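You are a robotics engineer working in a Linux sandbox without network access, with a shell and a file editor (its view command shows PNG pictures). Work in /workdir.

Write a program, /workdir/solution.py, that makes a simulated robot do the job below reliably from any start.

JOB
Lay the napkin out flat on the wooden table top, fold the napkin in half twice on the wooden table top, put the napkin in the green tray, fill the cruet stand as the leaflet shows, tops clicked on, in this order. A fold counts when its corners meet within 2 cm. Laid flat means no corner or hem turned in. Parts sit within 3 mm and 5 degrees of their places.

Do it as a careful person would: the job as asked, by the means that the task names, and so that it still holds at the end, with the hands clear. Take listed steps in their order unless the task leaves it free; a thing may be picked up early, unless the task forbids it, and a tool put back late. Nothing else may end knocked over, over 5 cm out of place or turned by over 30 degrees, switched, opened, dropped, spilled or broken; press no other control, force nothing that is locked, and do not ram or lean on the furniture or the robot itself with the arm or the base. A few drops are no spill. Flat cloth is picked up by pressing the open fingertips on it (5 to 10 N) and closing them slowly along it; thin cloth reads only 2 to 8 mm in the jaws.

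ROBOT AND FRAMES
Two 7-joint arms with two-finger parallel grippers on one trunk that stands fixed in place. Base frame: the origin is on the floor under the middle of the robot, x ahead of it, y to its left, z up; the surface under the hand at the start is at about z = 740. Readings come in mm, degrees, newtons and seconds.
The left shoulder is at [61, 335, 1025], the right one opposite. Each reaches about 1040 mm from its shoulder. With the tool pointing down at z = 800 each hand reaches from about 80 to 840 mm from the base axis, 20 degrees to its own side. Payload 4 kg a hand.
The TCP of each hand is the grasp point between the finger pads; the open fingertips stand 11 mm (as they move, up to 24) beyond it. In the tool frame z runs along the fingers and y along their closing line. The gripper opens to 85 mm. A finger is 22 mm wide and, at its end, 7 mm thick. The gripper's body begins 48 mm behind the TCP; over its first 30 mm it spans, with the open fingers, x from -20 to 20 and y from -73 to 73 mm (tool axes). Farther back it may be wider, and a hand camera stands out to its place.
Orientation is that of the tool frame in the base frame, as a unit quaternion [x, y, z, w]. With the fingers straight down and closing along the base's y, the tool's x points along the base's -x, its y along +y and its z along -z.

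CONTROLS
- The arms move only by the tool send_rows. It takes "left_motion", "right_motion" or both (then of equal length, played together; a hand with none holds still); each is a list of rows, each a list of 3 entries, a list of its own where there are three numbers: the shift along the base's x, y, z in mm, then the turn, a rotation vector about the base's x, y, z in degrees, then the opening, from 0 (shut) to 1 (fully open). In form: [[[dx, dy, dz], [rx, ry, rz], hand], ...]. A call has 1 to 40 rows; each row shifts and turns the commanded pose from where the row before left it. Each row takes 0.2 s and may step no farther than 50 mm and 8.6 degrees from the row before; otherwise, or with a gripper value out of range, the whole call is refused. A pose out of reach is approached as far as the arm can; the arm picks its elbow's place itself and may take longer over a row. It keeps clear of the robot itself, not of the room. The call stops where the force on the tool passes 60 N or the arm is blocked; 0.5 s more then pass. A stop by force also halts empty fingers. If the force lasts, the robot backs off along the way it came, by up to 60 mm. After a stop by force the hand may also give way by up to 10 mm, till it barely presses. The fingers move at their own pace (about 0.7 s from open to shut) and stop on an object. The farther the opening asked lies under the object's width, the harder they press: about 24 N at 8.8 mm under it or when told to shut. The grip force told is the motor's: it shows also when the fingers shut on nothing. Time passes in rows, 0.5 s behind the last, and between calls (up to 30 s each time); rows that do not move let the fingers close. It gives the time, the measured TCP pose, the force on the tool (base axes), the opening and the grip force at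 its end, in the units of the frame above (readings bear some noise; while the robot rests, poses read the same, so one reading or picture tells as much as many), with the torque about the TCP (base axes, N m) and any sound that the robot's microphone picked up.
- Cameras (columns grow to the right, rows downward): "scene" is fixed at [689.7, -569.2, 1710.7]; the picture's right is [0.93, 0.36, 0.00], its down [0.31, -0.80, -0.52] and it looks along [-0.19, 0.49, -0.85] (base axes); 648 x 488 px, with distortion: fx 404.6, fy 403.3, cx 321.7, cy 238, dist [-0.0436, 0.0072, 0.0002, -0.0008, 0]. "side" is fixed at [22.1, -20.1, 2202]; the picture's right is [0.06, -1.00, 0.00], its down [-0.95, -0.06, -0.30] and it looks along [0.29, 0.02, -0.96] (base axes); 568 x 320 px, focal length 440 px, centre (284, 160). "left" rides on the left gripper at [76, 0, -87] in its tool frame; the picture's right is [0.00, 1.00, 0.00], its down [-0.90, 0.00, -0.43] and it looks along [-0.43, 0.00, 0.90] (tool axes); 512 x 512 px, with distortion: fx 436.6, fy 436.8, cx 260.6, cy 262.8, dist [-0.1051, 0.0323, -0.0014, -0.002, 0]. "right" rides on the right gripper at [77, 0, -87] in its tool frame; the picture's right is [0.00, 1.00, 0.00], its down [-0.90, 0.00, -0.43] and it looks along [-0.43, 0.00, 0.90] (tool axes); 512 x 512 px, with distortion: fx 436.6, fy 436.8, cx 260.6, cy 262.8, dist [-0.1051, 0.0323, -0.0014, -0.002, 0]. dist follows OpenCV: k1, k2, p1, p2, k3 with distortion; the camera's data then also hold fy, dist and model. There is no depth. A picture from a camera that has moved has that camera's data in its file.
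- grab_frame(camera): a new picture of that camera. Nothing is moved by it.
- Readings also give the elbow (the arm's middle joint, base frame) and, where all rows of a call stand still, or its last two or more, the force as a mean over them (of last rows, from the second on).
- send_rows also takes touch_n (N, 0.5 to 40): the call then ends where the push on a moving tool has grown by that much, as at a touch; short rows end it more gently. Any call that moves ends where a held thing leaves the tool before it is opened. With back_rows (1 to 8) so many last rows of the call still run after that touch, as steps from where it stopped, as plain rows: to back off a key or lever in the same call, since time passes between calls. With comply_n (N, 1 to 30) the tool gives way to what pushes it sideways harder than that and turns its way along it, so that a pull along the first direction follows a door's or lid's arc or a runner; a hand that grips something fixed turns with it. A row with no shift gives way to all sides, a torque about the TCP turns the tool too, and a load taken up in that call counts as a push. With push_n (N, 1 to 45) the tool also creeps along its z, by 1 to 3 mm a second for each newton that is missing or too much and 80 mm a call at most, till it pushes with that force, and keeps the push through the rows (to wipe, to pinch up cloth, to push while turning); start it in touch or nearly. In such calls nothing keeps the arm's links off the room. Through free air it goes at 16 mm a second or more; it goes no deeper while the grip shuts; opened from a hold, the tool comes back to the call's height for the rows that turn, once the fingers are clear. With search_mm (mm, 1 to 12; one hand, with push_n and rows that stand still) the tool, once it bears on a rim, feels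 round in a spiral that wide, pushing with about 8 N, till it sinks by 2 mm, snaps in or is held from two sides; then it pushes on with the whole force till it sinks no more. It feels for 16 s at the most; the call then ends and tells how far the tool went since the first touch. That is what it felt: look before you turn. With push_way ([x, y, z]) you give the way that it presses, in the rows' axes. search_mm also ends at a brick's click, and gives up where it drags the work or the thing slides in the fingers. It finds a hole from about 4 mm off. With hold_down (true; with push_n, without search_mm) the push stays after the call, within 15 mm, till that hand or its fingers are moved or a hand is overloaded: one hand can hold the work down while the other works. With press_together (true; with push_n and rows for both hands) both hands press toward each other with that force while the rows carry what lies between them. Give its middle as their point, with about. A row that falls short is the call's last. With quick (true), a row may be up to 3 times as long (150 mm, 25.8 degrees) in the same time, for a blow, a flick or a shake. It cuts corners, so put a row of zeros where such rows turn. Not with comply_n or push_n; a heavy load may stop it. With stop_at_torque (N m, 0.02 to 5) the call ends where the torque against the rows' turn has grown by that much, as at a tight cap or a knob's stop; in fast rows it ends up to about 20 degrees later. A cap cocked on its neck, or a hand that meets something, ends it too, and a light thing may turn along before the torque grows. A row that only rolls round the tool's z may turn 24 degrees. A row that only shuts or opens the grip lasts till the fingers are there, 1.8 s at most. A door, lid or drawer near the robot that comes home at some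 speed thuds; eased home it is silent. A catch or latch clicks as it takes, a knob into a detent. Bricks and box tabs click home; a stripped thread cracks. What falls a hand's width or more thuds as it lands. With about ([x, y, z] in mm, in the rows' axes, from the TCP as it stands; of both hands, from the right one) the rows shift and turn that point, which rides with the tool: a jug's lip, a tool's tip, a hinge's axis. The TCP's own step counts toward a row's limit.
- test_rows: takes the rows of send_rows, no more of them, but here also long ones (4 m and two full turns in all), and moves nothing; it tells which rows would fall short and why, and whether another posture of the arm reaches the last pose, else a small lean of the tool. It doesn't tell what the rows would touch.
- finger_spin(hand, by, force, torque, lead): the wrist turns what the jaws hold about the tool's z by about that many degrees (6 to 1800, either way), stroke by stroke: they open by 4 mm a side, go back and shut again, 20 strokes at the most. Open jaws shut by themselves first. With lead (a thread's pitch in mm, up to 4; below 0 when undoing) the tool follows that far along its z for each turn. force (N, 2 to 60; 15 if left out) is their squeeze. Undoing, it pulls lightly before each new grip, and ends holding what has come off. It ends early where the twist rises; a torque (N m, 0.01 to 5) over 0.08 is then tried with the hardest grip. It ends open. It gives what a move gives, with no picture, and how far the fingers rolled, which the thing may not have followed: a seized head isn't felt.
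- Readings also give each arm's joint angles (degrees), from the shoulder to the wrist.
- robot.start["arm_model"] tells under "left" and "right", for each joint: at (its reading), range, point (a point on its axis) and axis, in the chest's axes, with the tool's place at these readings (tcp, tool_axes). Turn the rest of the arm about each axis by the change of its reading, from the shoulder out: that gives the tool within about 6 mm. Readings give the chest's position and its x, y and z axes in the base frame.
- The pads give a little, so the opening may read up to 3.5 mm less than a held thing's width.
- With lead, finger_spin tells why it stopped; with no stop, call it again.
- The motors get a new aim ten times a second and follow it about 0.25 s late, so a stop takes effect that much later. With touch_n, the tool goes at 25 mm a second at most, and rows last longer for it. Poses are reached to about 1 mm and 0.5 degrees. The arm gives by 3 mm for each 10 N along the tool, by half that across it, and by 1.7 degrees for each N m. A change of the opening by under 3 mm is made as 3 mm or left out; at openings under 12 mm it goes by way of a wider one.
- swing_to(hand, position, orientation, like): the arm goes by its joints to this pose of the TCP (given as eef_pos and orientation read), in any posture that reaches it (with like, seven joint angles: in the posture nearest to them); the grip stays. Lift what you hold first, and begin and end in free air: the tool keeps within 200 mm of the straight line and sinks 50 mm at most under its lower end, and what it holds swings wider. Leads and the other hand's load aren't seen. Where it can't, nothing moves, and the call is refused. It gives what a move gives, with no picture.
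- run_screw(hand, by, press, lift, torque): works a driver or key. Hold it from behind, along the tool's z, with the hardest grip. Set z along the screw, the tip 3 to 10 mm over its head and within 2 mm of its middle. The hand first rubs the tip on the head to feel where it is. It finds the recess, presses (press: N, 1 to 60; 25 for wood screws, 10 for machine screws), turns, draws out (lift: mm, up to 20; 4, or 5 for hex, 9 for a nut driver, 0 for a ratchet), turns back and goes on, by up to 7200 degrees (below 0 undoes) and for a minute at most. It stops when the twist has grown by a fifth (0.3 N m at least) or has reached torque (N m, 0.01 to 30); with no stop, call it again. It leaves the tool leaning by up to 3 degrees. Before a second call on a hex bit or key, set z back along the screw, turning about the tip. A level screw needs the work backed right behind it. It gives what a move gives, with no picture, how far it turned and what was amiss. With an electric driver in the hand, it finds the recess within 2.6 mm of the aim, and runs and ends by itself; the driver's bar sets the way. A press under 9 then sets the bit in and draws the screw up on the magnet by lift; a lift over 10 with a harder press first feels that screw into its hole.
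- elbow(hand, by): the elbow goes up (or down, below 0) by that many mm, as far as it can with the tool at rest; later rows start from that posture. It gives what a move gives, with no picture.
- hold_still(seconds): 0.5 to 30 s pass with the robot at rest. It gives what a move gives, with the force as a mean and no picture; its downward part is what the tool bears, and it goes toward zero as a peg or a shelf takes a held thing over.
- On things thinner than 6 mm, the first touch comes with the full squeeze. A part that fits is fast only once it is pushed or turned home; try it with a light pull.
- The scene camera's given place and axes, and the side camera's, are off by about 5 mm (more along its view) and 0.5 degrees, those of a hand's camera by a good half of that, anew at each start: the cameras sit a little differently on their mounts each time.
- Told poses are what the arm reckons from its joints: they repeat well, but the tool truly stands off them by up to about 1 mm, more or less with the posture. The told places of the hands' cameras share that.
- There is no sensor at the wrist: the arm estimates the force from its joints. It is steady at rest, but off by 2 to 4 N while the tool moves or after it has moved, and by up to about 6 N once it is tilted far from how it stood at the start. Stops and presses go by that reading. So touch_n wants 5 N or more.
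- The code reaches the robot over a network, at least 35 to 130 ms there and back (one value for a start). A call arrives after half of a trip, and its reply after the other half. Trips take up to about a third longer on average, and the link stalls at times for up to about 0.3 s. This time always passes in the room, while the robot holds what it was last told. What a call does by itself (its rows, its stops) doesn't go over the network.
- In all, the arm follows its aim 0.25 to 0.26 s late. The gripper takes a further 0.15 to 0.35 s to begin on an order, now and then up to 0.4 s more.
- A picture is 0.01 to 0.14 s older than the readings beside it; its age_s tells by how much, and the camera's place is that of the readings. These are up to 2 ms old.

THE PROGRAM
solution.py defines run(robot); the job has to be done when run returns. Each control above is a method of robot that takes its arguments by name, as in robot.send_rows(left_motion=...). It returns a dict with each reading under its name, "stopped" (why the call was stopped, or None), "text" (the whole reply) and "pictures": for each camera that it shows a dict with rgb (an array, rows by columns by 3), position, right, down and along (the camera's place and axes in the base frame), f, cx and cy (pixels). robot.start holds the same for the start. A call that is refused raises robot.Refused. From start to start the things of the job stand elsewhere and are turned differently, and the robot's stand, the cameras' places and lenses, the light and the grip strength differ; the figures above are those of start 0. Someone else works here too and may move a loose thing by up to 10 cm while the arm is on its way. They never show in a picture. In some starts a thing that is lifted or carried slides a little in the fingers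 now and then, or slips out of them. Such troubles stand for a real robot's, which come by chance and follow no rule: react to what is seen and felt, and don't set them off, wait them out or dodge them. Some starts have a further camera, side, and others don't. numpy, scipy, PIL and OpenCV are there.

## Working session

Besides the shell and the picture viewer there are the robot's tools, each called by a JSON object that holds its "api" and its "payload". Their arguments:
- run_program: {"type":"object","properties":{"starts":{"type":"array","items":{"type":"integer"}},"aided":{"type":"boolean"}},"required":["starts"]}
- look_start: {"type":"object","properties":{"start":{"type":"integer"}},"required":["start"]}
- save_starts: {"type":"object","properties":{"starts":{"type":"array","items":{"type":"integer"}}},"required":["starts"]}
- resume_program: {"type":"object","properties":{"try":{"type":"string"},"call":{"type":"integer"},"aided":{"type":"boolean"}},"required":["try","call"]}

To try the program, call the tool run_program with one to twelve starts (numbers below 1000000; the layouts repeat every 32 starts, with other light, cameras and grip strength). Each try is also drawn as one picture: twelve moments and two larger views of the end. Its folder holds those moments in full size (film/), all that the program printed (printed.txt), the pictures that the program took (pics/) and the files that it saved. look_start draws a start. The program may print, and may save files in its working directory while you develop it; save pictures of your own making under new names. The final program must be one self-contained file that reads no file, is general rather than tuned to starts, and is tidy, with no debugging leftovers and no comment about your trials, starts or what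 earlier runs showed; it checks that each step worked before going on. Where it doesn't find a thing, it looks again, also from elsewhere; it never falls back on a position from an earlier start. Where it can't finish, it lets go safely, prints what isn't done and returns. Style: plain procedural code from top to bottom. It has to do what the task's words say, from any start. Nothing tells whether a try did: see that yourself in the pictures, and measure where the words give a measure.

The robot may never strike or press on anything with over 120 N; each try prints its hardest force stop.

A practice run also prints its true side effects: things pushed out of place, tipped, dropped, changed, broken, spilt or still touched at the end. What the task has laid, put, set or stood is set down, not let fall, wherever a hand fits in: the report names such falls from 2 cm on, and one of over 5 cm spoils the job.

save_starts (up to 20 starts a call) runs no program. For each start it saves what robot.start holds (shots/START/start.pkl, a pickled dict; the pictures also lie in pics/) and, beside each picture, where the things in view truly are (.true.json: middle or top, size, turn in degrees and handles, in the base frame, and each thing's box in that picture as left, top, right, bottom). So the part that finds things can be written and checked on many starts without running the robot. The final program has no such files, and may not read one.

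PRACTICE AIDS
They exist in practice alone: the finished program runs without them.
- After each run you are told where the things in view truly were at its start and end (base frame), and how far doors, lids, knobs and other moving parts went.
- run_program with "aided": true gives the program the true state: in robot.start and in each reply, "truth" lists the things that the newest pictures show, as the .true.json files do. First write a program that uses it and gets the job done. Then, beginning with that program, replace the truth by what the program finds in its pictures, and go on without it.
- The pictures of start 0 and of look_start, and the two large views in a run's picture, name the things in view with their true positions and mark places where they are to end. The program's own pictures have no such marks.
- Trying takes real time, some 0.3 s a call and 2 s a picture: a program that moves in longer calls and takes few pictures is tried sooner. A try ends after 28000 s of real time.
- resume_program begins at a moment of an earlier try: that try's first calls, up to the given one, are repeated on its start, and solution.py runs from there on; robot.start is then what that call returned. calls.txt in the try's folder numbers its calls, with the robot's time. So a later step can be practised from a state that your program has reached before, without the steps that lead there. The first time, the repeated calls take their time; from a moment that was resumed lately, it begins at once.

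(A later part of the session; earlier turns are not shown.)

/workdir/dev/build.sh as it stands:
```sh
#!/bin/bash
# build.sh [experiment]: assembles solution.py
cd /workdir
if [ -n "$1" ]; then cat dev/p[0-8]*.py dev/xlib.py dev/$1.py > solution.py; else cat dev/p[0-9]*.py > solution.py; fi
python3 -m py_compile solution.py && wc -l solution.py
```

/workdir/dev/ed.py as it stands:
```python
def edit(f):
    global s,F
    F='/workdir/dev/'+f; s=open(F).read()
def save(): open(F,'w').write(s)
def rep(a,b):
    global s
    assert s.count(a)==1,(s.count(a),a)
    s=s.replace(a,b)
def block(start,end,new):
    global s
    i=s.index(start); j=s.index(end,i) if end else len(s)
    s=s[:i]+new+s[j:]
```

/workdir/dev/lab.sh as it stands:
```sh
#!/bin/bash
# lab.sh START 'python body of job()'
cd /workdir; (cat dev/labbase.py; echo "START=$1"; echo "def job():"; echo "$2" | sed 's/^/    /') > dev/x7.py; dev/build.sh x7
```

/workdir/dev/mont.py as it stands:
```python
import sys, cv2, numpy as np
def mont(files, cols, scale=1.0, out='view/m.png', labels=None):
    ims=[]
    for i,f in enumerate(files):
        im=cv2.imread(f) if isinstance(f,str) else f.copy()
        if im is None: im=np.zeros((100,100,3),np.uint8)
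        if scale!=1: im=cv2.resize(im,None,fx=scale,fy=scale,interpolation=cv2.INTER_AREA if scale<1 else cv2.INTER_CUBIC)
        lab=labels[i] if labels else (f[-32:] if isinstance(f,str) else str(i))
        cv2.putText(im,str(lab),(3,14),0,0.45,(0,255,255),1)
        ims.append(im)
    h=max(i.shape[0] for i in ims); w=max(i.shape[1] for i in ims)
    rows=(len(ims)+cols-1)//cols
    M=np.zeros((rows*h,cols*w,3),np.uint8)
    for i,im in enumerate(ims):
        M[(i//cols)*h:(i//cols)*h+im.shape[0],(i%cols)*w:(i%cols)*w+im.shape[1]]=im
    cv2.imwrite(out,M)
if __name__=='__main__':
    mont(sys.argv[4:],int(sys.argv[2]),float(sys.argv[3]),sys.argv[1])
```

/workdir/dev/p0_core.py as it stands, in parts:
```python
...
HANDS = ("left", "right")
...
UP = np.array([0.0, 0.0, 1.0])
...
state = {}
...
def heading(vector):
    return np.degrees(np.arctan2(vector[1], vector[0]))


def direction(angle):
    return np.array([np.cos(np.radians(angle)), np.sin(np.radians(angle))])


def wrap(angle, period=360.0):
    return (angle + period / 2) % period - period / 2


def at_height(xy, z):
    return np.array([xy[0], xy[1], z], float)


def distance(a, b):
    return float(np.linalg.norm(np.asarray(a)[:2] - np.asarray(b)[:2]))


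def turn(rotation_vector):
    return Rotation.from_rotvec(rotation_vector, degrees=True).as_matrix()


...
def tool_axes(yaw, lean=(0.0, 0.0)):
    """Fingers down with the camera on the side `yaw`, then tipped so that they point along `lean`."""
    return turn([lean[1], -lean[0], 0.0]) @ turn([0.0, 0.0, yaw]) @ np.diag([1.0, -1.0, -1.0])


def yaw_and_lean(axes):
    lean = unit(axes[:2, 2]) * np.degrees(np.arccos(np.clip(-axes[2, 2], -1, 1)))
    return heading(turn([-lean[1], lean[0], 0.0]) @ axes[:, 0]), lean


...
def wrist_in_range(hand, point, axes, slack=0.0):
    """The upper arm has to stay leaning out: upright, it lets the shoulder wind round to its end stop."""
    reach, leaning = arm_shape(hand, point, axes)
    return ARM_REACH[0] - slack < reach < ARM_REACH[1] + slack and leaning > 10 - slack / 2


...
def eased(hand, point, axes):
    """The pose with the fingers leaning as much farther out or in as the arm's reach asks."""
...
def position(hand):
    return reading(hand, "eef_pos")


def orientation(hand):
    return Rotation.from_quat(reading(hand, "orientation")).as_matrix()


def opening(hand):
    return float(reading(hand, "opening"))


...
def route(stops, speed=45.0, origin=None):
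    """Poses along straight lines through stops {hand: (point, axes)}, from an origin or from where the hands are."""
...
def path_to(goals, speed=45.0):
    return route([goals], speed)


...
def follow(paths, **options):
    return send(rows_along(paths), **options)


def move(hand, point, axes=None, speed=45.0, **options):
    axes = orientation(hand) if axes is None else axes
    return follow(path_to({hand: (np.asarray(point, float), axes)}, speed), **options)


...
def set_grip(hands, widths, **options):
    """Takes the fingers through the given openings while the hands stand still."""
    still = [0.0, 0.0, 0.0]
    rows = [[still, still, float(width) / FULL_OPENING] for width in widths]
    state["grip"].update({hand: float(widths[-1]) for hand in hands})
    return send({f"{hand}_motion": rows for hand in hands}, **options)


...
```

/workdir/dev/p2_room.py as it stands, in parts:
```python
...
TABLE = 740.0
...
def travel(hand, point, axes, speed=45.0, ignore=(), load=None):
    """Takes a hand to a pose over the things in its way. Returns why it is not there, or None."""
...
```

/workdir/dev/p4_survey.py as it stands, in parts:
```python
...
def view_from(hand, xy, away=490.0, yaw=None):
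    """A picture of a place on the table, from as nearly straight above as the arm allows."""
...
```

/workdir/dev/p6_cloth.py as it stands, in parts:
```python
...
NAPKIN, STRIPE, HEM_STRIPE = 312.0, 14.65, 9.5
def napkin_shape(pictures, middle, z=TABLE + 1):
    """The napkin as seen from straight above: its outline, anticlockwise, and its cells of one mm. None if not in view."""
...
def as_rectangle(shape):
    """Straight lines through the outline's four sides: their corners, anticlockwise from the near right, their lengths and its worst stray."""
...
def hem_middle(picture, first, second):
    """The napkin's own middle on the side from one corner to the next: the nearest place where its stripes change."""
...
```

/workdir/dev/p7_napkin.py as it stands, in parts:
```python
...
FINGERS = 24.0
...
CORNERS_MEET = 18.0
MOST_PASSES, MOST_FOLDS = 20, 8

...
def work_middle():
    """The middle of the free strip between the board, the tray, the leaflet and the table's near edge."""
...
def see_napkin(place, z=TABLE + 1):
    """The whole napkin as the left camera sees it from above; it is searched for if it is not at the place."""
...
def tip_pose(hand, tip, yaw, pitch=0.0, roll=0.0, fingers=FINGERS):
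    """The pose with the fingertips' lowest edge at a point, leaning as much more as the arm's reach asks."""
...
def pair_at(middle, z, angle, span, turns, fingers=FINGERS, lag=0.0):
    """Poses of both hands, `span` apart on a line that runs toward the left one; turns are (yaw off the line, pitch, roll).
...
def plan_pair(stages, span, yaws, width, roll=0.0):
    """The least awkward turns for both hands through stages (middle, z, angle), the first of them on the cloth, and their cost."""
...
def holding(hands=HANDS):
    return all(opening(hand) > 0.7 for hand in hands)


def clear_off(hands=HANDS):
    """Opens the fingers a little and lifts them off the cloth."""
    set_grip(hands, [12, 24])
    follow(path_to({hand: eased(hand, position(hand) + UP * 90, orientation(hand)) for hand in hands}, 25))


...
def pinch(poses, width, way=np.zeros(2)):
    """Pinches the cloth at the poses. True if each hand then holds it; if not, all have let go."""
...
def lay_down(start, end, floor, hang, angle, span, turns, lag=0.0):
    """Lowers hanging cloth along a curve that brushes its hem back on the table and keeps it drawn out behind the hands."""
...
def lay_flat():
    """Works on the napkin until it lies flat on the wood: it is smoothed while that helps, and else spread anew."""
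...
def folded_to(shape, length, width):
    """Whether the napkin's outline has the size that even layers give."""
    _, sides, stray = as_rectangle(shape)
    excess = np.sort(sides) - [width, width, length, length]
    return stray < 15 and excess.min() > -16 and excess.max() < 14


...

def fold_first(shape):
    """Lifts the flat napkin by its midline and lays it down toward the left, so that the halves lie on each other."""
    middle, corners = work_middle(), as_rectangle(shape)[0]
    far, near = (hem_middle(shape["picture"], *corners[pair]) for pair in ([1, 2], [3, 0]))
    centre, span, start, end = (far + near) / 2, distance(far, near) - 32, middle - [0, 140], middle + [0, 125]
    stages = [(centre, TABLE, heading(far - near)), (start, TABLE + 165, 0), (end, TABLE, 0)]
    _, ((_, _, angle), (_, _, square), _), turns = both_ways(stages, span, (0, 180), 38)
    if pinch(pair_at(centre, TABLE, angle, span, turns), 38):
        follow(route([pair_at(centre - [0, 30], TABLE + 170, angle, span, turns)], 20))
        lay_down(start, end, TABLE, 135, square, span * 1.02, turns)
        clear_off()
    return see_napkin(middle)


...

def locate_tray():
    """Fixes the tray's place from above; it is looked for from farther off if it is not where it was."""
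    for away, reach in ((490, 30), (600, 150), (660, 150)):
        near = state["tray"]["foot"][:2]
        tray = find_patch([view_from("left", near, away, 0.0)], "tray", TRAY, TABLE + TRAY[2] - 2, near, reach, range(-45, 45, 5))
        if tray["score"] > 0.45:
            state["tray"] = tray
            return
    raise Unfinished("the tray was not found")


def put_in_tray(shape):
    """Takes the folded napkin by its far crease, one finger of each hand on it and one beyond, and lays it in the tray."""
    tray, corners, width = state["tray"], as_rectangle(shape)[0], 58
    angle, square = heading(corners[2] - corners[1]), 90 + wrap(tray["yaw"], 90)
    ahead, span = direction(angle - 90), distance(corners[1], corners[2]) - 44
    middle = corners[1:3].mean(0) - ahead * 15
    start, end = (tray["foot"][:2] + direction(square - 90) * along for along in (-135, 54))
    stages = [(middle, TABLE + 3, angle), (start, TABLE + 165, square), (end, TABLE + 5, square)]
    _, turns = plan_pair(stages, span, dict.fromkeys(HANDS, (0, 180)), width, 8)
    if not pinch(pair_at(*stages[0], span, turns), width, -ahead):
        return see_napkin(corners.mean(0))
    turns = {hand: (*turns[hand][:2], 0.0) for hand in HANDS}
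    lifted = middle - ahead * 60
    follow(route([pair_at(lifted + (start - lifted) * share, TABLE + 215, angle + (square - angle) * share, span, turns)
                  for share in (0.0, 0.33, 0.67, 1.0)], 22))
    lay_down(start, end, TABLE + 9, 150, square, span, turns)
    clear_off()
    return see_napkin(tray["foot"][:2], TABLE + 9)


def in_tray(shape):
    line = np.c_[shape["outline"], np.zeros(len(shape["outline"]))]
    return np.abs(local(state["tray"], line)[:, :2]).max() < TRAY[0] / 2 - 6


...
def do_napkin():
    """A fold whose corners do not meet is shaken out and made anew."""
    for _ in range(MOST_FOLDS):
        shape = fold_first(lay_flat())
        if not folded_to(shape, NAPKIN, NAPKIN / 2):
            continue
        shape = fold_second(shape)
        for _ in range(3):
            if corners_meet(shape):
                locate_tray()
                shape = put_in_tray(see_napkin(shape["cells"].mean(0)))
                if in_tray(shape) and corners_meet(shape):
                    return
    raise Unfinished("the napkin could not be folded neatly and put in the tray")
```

```bash
cd /workdir && cp dev/p7_napkin.py dev/old_p7b.txt && cat > /tmp/e.py <<'E'
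exec(open('/workdir/dev/ed.py').read())
edit('p7_napkin.py')
block('def fold_first(shape):','def locate_tray():','''def leaning(hand, tip, yaw, lean):
    """The pose with the fingertips at a point and as much of a lean as the arm's reach allows."""
    for share in np.linspace(1, 0, 13):
        axes = tool_axes(yaw, lean * share)
        if wrist_in_range(hand, tip - axes[:, 2] * FINGERS, axes):
            return tip - axes[:, 2] * FINGERS, axes
    return tip_pose(hand, tip, yaw)


def fingertips(hand):
    return position(hand) + orientation(hand)[:, 2] * FINGERS


def fold_first(shape):
    """Lifts the flat napkin by its midline and lays it down toward the left, so that the halves lie on each other.

    The left hand keeps hold of the crease's far end. Returns the strip's corners and that hand's pitch on the cloth, or None.
    """
    middle, corners = work_middle(), as_rectangle(shape)[0]
    far, near = (hem_middle(shape["picture"], *corners[pair]) for pair in ([1, 2], [3, 0]))
    centre, span, angle = (far + near) / 2, distance(far, near) - 32, heading(far - near)
    start, end = middle - [0, 145], middle + [0, 120]
    stages = [(centre, TABLE, angle), (start, TABLE + 165, 0), (end, TABLE, 0)]
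    _, turns = plan_pair(stages, span, {"left": (0,), "right": (0, 180)}, 38)
    if not pinch(pair_at(*stages[0], span, turns), 38):
        return None
    pitch = yaw_and_lean(orientation("left"))[1] @ direction(angle)
    follow(route([pair_at(centre - [0, 30], TABLE + 170, angle, span, turns)], 20))
    lay_down(start, end, TABLE, 135, 0, span * 1.02, turns)
    clear_off(["right"])
    move("right", *tip_pose("right", at_height(middle - [60, 130], TABLE + 200), 0))
    strip = napkin_shape([view_from("right", middle - [70, 40], 470, 0.0)], middle + [0, 60])
    if strip and holding(["left"]):
        strip["outline"] = strip["outline"][np.linalg.norm(strip["outline"] - fingertips("left")[:2], axis=1) > 45]
        corners, sides, _ = as_rectangle(strip)
        if np.abs(sides - [NAPKIN, NAPKIN / 2] * 2).max() < 14:
            return corners, pitch
    clear_off(["left"])
    return None


def take_loose_corners(angle, pitch):
    """The left hand stands the strip's far end up as a flap, and the right hand takes both of its loose corners by their faces."""
    hinge, outward, held = direction(angle + 180 - FLAP_ANGLE), direction(angle + 90 - FLAP_ANGLE), fingertips("left")[:2]
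    yaw, height = angle - FLAP_ANGLE, 97.0
    foot = held - outward * height
    stops = [{"left": leaning("left", at_height(foot + outward * height * direction(90 * share)[0], TABLE + 6 + height * direction(90 * share)[1]),
                              angle - FLAP_ANGLE * share, -hinge * (FLAP_ANGLE + pitch) * share)} for share in (1 / 3, 2 / 3, 1)]
    flap = stops[-1]["left"][1] @ turn([0, -pitch, 0])
    point, axes = leaning("right", at_height(foot, TABLE + 6 + height) + flap @ [-10, -8, 122], yaw, hinge * 25)
    state["grip"]["right"] = 60
    if travel("right", *eased("right", point - axes[:, 2] * 70 + UP * 40, axes)):
        return False
    follow(route(stops, 15))
    for deeper in (0, 8):
        follow(route([{"right": (point + axes[:, 2] * depth, axes)} for depth in (-50, deeper)], 15))
        set_grip(["right"], [40, 20, 10, 0, 0])
        if opening("right") > TWO_LAYERS:
            return True
        set_grip(["right"], [60])
    return False


def fold_second(corners, pitch):
    """Carries the strip's far end over to its near end, along a line that neither drags the lower half nor rolls the crease."""
    angle = heading(corners[1] - corners[0])
    along, across = direction(angle), direction(angle + 90)
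    if take_loose_corners(angle, pitch):
        span = np.linalg.norm(fingertips("left") - fingertips("right")) - 2
        stops = []
        for far, z, yaw, outward, back in ((150, 138, -90, 58, 0), (90, 78, -130, 50, 18), (29, 17, -165, 38, 35), (14, 11, -170, 35, 35)):
            right = at_height(corners[0] + along * far + across * 23, TABLE + z)
            stops.append({"left": leaning("left", right + at_height(across * span - along * 3, 0), angle + yaw, -across * outward),
                          "right": leaning("right", right, angle - 90, along * back + across * outward / 6)})
        follow(route(stops, 16))
    set_grip(HANDS, [8, 14])
    follow(path_to({hand: (position(hand) - orientation(hand)[:, 2] * 35, orientation(hand)) for hand in HANDS}, 10))
    clear_off()
    return see_napkin(corners[0] + (along + across) * NAPKIN / 4)


''')
block('def put_in_tray(shape):','def in_tray(shape):','''def put_in_tray(shape):
    """Takes the folded napkin by its far crease, turns that toward the tray and draws it in over the rim, low so that no layer drops."""
    tray, corners = state["tray"], as_rectangle(shape)[0]
    facing, square = heading(corners[2] - corners[1]) - 90, 90 + wrap(tray["yaw"], 90)
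    ahead, hold = direction(square), corners[1:3].mean(0) - direction(facing) * 15
    if not pinch({"left": tip_pose("left", at_height(hold, TABLE), facing, -12)}, 38):
        return see_napkin(corners.mean(0))
    first, last = hold - direction(facing) * 65, tray["foot"][:2] - ahead * 235
    stops = [(first + (last - first) * np.sqrt(share) + direction(yaw) * 65, 18, yaw)
             for share in np.linspace(1 / 6, 1, 6) for yaw in [facing + (square - facing) * share]]
    stops += [(tray["foot"][:2] + ahead * far, z, square) for far, z in ((-135, 62), (-50, 62), (10, 35), (66, 14))]
    follow(route([{"left": tip_pose("left", at_height(place, TABLE + z), yaw, -12)} for place, z, yaw in stops], 14))
    clear_off(["left"])
    return see_napkin(tray["foot"][:2], TABLE + 9)


''')
rep('''        shape = fold_first(lay_flat())
        if not folded_to(shape, NAPKIN, NAPKIN / 2):
            continue
        shape = fold_second(shape)
''','''        strip = fold_first(lay_flat())
        if not strip:
            continue
        shape = fold_second(*strip)
''')
rep('''MOST_PASSES, MOST_FOLDS''','''# How the flap's hinge runs to the hem when the strip's end is stood up, and the least that the jaws read on two layers.
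FLAP_ANGLE, TWO_LAYERS = 60.0, 1.4
MOST_PASSES, MOST_FOLDS''')
save()
E
python /tmp/e.py && cat >> dev/labbase.py <<'E'
def hook(name,f):
    g=globals()[name]
    def h(*a,**k): f('pre',*a); r=g(*a,**k); f('post',*a); return r
    globals()[name]=h
E
dev/lab.sh 149 '
r=fold_first(see_napkin(work_middle())); log(r); snap("strip",("scene",))
if not r: return
hook("take_loose_corners",lambda w,*a: w=="post" and (snap("taken",("right",)),log("  K in right",intool("right",0),intool("right",1))))
hook("set_grip",lambda w,h,ws,*a: w=="pre" and ws==[8,14] and snap("down",("right",)))
s=fold_second(*r); ply("FOLDED"); log(corners_meet(s),"c",X["calls"])
n=[0]
def fol(paths,**k):
    if len(paths.get("left",[]))>25 and state["grip"]["left"]==0:
        L=paths["left"]; m=len(L)
        for i,j in ((0,.4),(.4,.6),(.6,.8),(.8,1)): F({"left":L[int(i*m):int(j*m)]}); snap(f"sled{j}",("scene","left"))
    else: return F(paths,**k)
F=follow; globals()["follow"]=fol
s=put_in_tray(s); ply("TRAY"); log(corners_meet(s),in_tray(s))
'
```

```text
2147 solution.py
```

{"api": "resume_program", "payload": {"try": "038_start149", "call": 87, "aided": true}}

```text
start 149: the program ran to its end; ended at 258 s after 63 calls; force stops 0; side effects: none; picture: runs/049_start149/film.png
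truly, at the start (base frame, mm): napkin middle [448.0, -28.0, 754.0], its own corners [[425.0, 10.0, 741.0], [473.0, 49.0, 769.0], [588.0, -18.0, 741.0], [373.0, -118.0, 741.0]], 34% lying open; wooden table top top [685.0, -185.0, 740.0], turned -90.0 degrees; napkin tray top [458.0, 308.0, 745.0], turned -88.0 degrees; cruet stand middle [450.0, -285.0, 761.0], turned -90.0 degrees; oil cruet middle [557.0, -149.0, 794.0], turned -166.0 degrees; vinegar cruet middle [580.0, -523.0, 794.0], turned -85.0 degrees; cheese shaker middle [644.0, -231.0, 784.0], turned 170.0 degrees; chili shaker middle [562.0, -319.0, 784.0], turned 56.0 degrees; pourer middle [503.0, -527.0, 753.0], turned 74.0 degrees; pourer middle [440.0, -530.0, 753.0], turned 68.0 degrees; shaker top middle [549.0, -422.0, 756.0], turned 5.0 degrees; shaker top middle [764.0, -344.0, 748.0], turned -21.0 degrees; white serving board middle [525.0, -325.0, 744.0], turned -90.0 degrees; green tray middle [458.0, 308.0, 751.0], turned -88.0 degrees
truly, at the end (base frame, mm): napkin middle [453.0, 312.0, 749.0], its own corners [[507.0, 219.0, 747.0], [508.0, 221.0, 746.0], [532.0, 253.0, 746.0], [498.0, 220.0, 748.0]], 26% lying open; wooden table top top [685.0, -185.0, 740.0], turned -90.0 degrees; napkin tray top [458.0, 308.0, 745.0], turned -88.0 degrees; cruet stand middle [450.0, -285.0, 761.0], turned -90.0 degrees; oil cruet middle [653.0, -319.0, 802.0], turned -166.0 degrees; vinegar cruet middle [580.0, -523.0, 794.0], turned -85.0 degrees; cheese shaker middle [638.0, -407.0, 784.0], turned 169.0 degrees; chili shaker middle [562.0, -319.0, 784.0], turned 56.0 degrees; pourer middle [503.0, -527.0, 753.0], turned 74.0 degrees; pourer middle [440.0, -530.0, 753.0], turned 68.0 degrees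; shaker top middle [549.0, -422.0, 756.0], turned 5.0 degrees; shaker top middle [764.0, -344.0, 748.0], turned -21.0 degrees; white serving board middle [525.0, -325.0, 744.0], turned -90.0 degrees; green tray middle [458.0, 308.0, 751.0], turned -88.0 degrees
  SEE n001.png 0.98  st4 sides [310. 315. 307. 308.] z [1. 1. 1. 1.] top 746.0 mid [503.   5.]
fold_first {} c3 t133
  pinch 38 l yaw 3 lean 0 o2.0 r yaw 3 lean 0 o2.0
  laid [ 496. -153.] [496. 112.] span 282 l o2.0 err 1 r o2.0 err 1
(array([[341.9, -30.7],
  AT strip x003 A[656,-30,2] B[659,-30,1] C[346,-27,1] D[343,-28,2] l[637,112,6]o2.0 r[428,-30,337]o85.2 gap 188 c19
fold_second  0 c19 t172
  AT taken x004 A[622,-38,34] B[624,-42,35] C[348,-27,1] D[345,-29,2] l[554,62,103]o2.0 r[612,-20,33]o2.0 gap 103 c25
  K in right [18.0, 0.0, -9.0] [22.0, 1.0, -12.0]
  AT down x005 A[352,-25,16] B[350,-30,19] C[341,-29,1] D[339,-30,2] l[351,113,11]o2.0 r[356,-7,11]o2.4 gap 96 c27
  SEE n006.png 0.27 gap 8 st4 sides [159. 163. 158. 162.] z [2. 1. 4. 3.] top 754.0 mid [403.  59.]
  PLY FOLDED x007 B [338. -26.] A[2,4,3] B[0,0,4] C[3,-2,1] D[0,-4,2] max 8 [85.2, 85.2]
  MEET True 0.27 gap 8 st4 [4, 6, 6] [[338, -30, 2], [341, -28, 1], [338, -26, 4], [340, -22, 3]]
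True c 38
put_in_tray {} c38 t222
  pinch 38 l yaw 8 lean 12 o1.6
  AT sled0.4 x009 A[418,-5,3] B[431,-2,4] C[422,-10,1] D[421,-12,2] l[470,137,21]o1.6 r[480,-430,285]o85.2 gap 523 c47
  AT sled0.6 x011 A[469,48,3] B[488,61,2] C[474,45,1] D[475,42,2] l[462,185,65]o1.6 r[480,-430,285]o85.2 gap 562 c50
  AT sled0.8 x013 A[497,138,3] B[531,169,10] C[504,138,1] D[505,135,2] l[459,281,52]o1.6 r[480,-430,285]o85.2 gap 659 c53
  AT sled1 x015 A[498,220,8] B[531,254,6] C[508,221,6] D[507,219,7] l[456,374,16]o1.6 r[480,-430,285]o85.2 gap 757 c56
  SEE n016.png 0.26 gap 47 st17 sides [165. 156. 161. 166.] z [7. 6. 6. 8.] top 774.0 mid [451. 314.]
  PLY TRAY x017 B [532. 253.] A[-34,-33,8] B[0,0,6] C[-24,-32,6] D[-25,-34,7] max 47 [84.8, 85.2]
  MEET False 0.26 gap 47 st17 [13, 14, 15] [[507, 219, 7], [508, 221, 6], [532, 253, 6], [498, 220, 8]]
False True
DONE job t258 real 759
```

```bash
cd /workdir && python dev/mont.py view/a.png 4 0.7 runs/049_start149/x*right.png runs/049_start149/x*left.png runs/049_start149/n*.png; grep "short\|stop" runs/049_start149/log.txt | cut -c1-300
```

```text
(no output)
```

View /workdir/view/a.png

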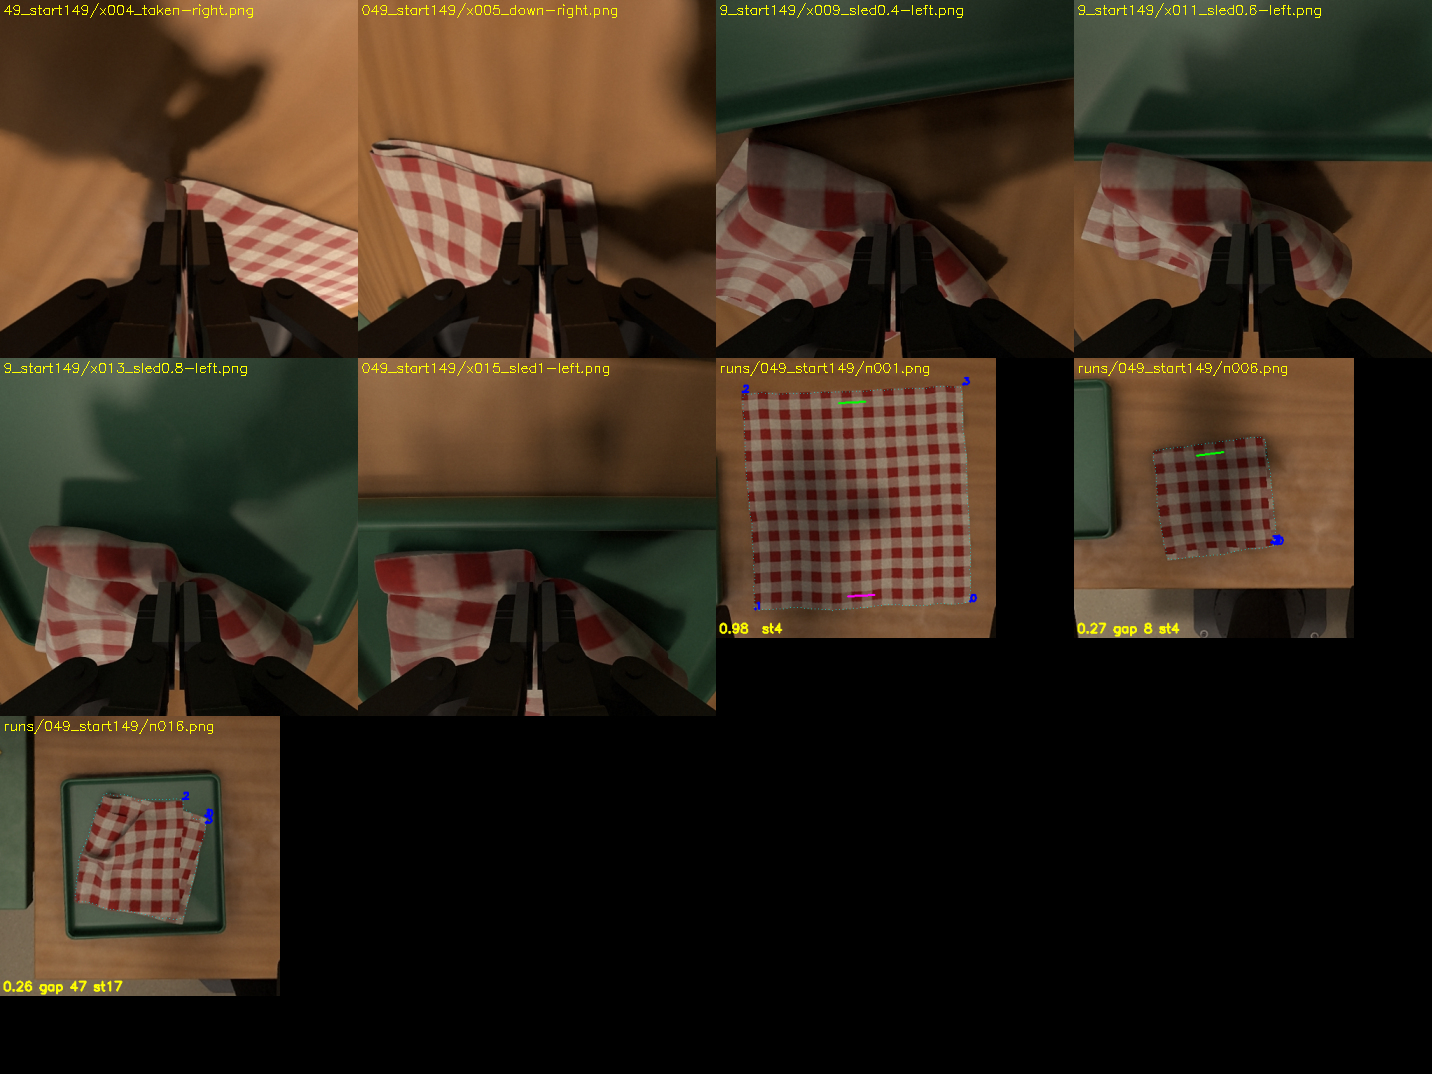

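```bash
cd /workdir; ls; ls dev; wc -l dev/p*.py
```

```text
__pycache__
dev
pics
runs
shots
solution.py
start0
view
base0.py
build.sh
cam.py
cl.sh
crop.py
data.py
ed.py
lab.sh
labbase.py
layout.py
lg.py
m3.py
mock.py
mock2.py
mont.py
moves.py
nl.py
old_p7.txt
old_p7b.txt
p0_core.py
p1_look.py
p2_room.py
p3_find.py
p4_survey.py
p5_parts.py
p6_cloth.py
p7_napkin.py
p8_job.py
p9_run.py
show.sh
t1.py
t10.py
t11.py
t12.py
t13.py
t14.py
t15.py
t2.py
t3.py
t4.py
t5.py
t6.py
t7.py
t8.py
t9.py
truth.py
v.py
x1.py
x2.py
x3.py
x4.py
x5.py
x6.py
x7.py
x7.sh
x7base.py
x8.py
xcloth.py
xlib.py
  257 dev/p0_core.py
  134 dev/p1_look.py
  154 dev/p2_room.py
  228 dev/p3_find.py
  166 dev/p4_survey.py
  368 dev/p5_parts.py
  105 dev/p6_cloth.py
  529 dev/p7_napkin.py
   35 dev/p8_job.py
   11 dev/p9_run.py
 1987 total
```

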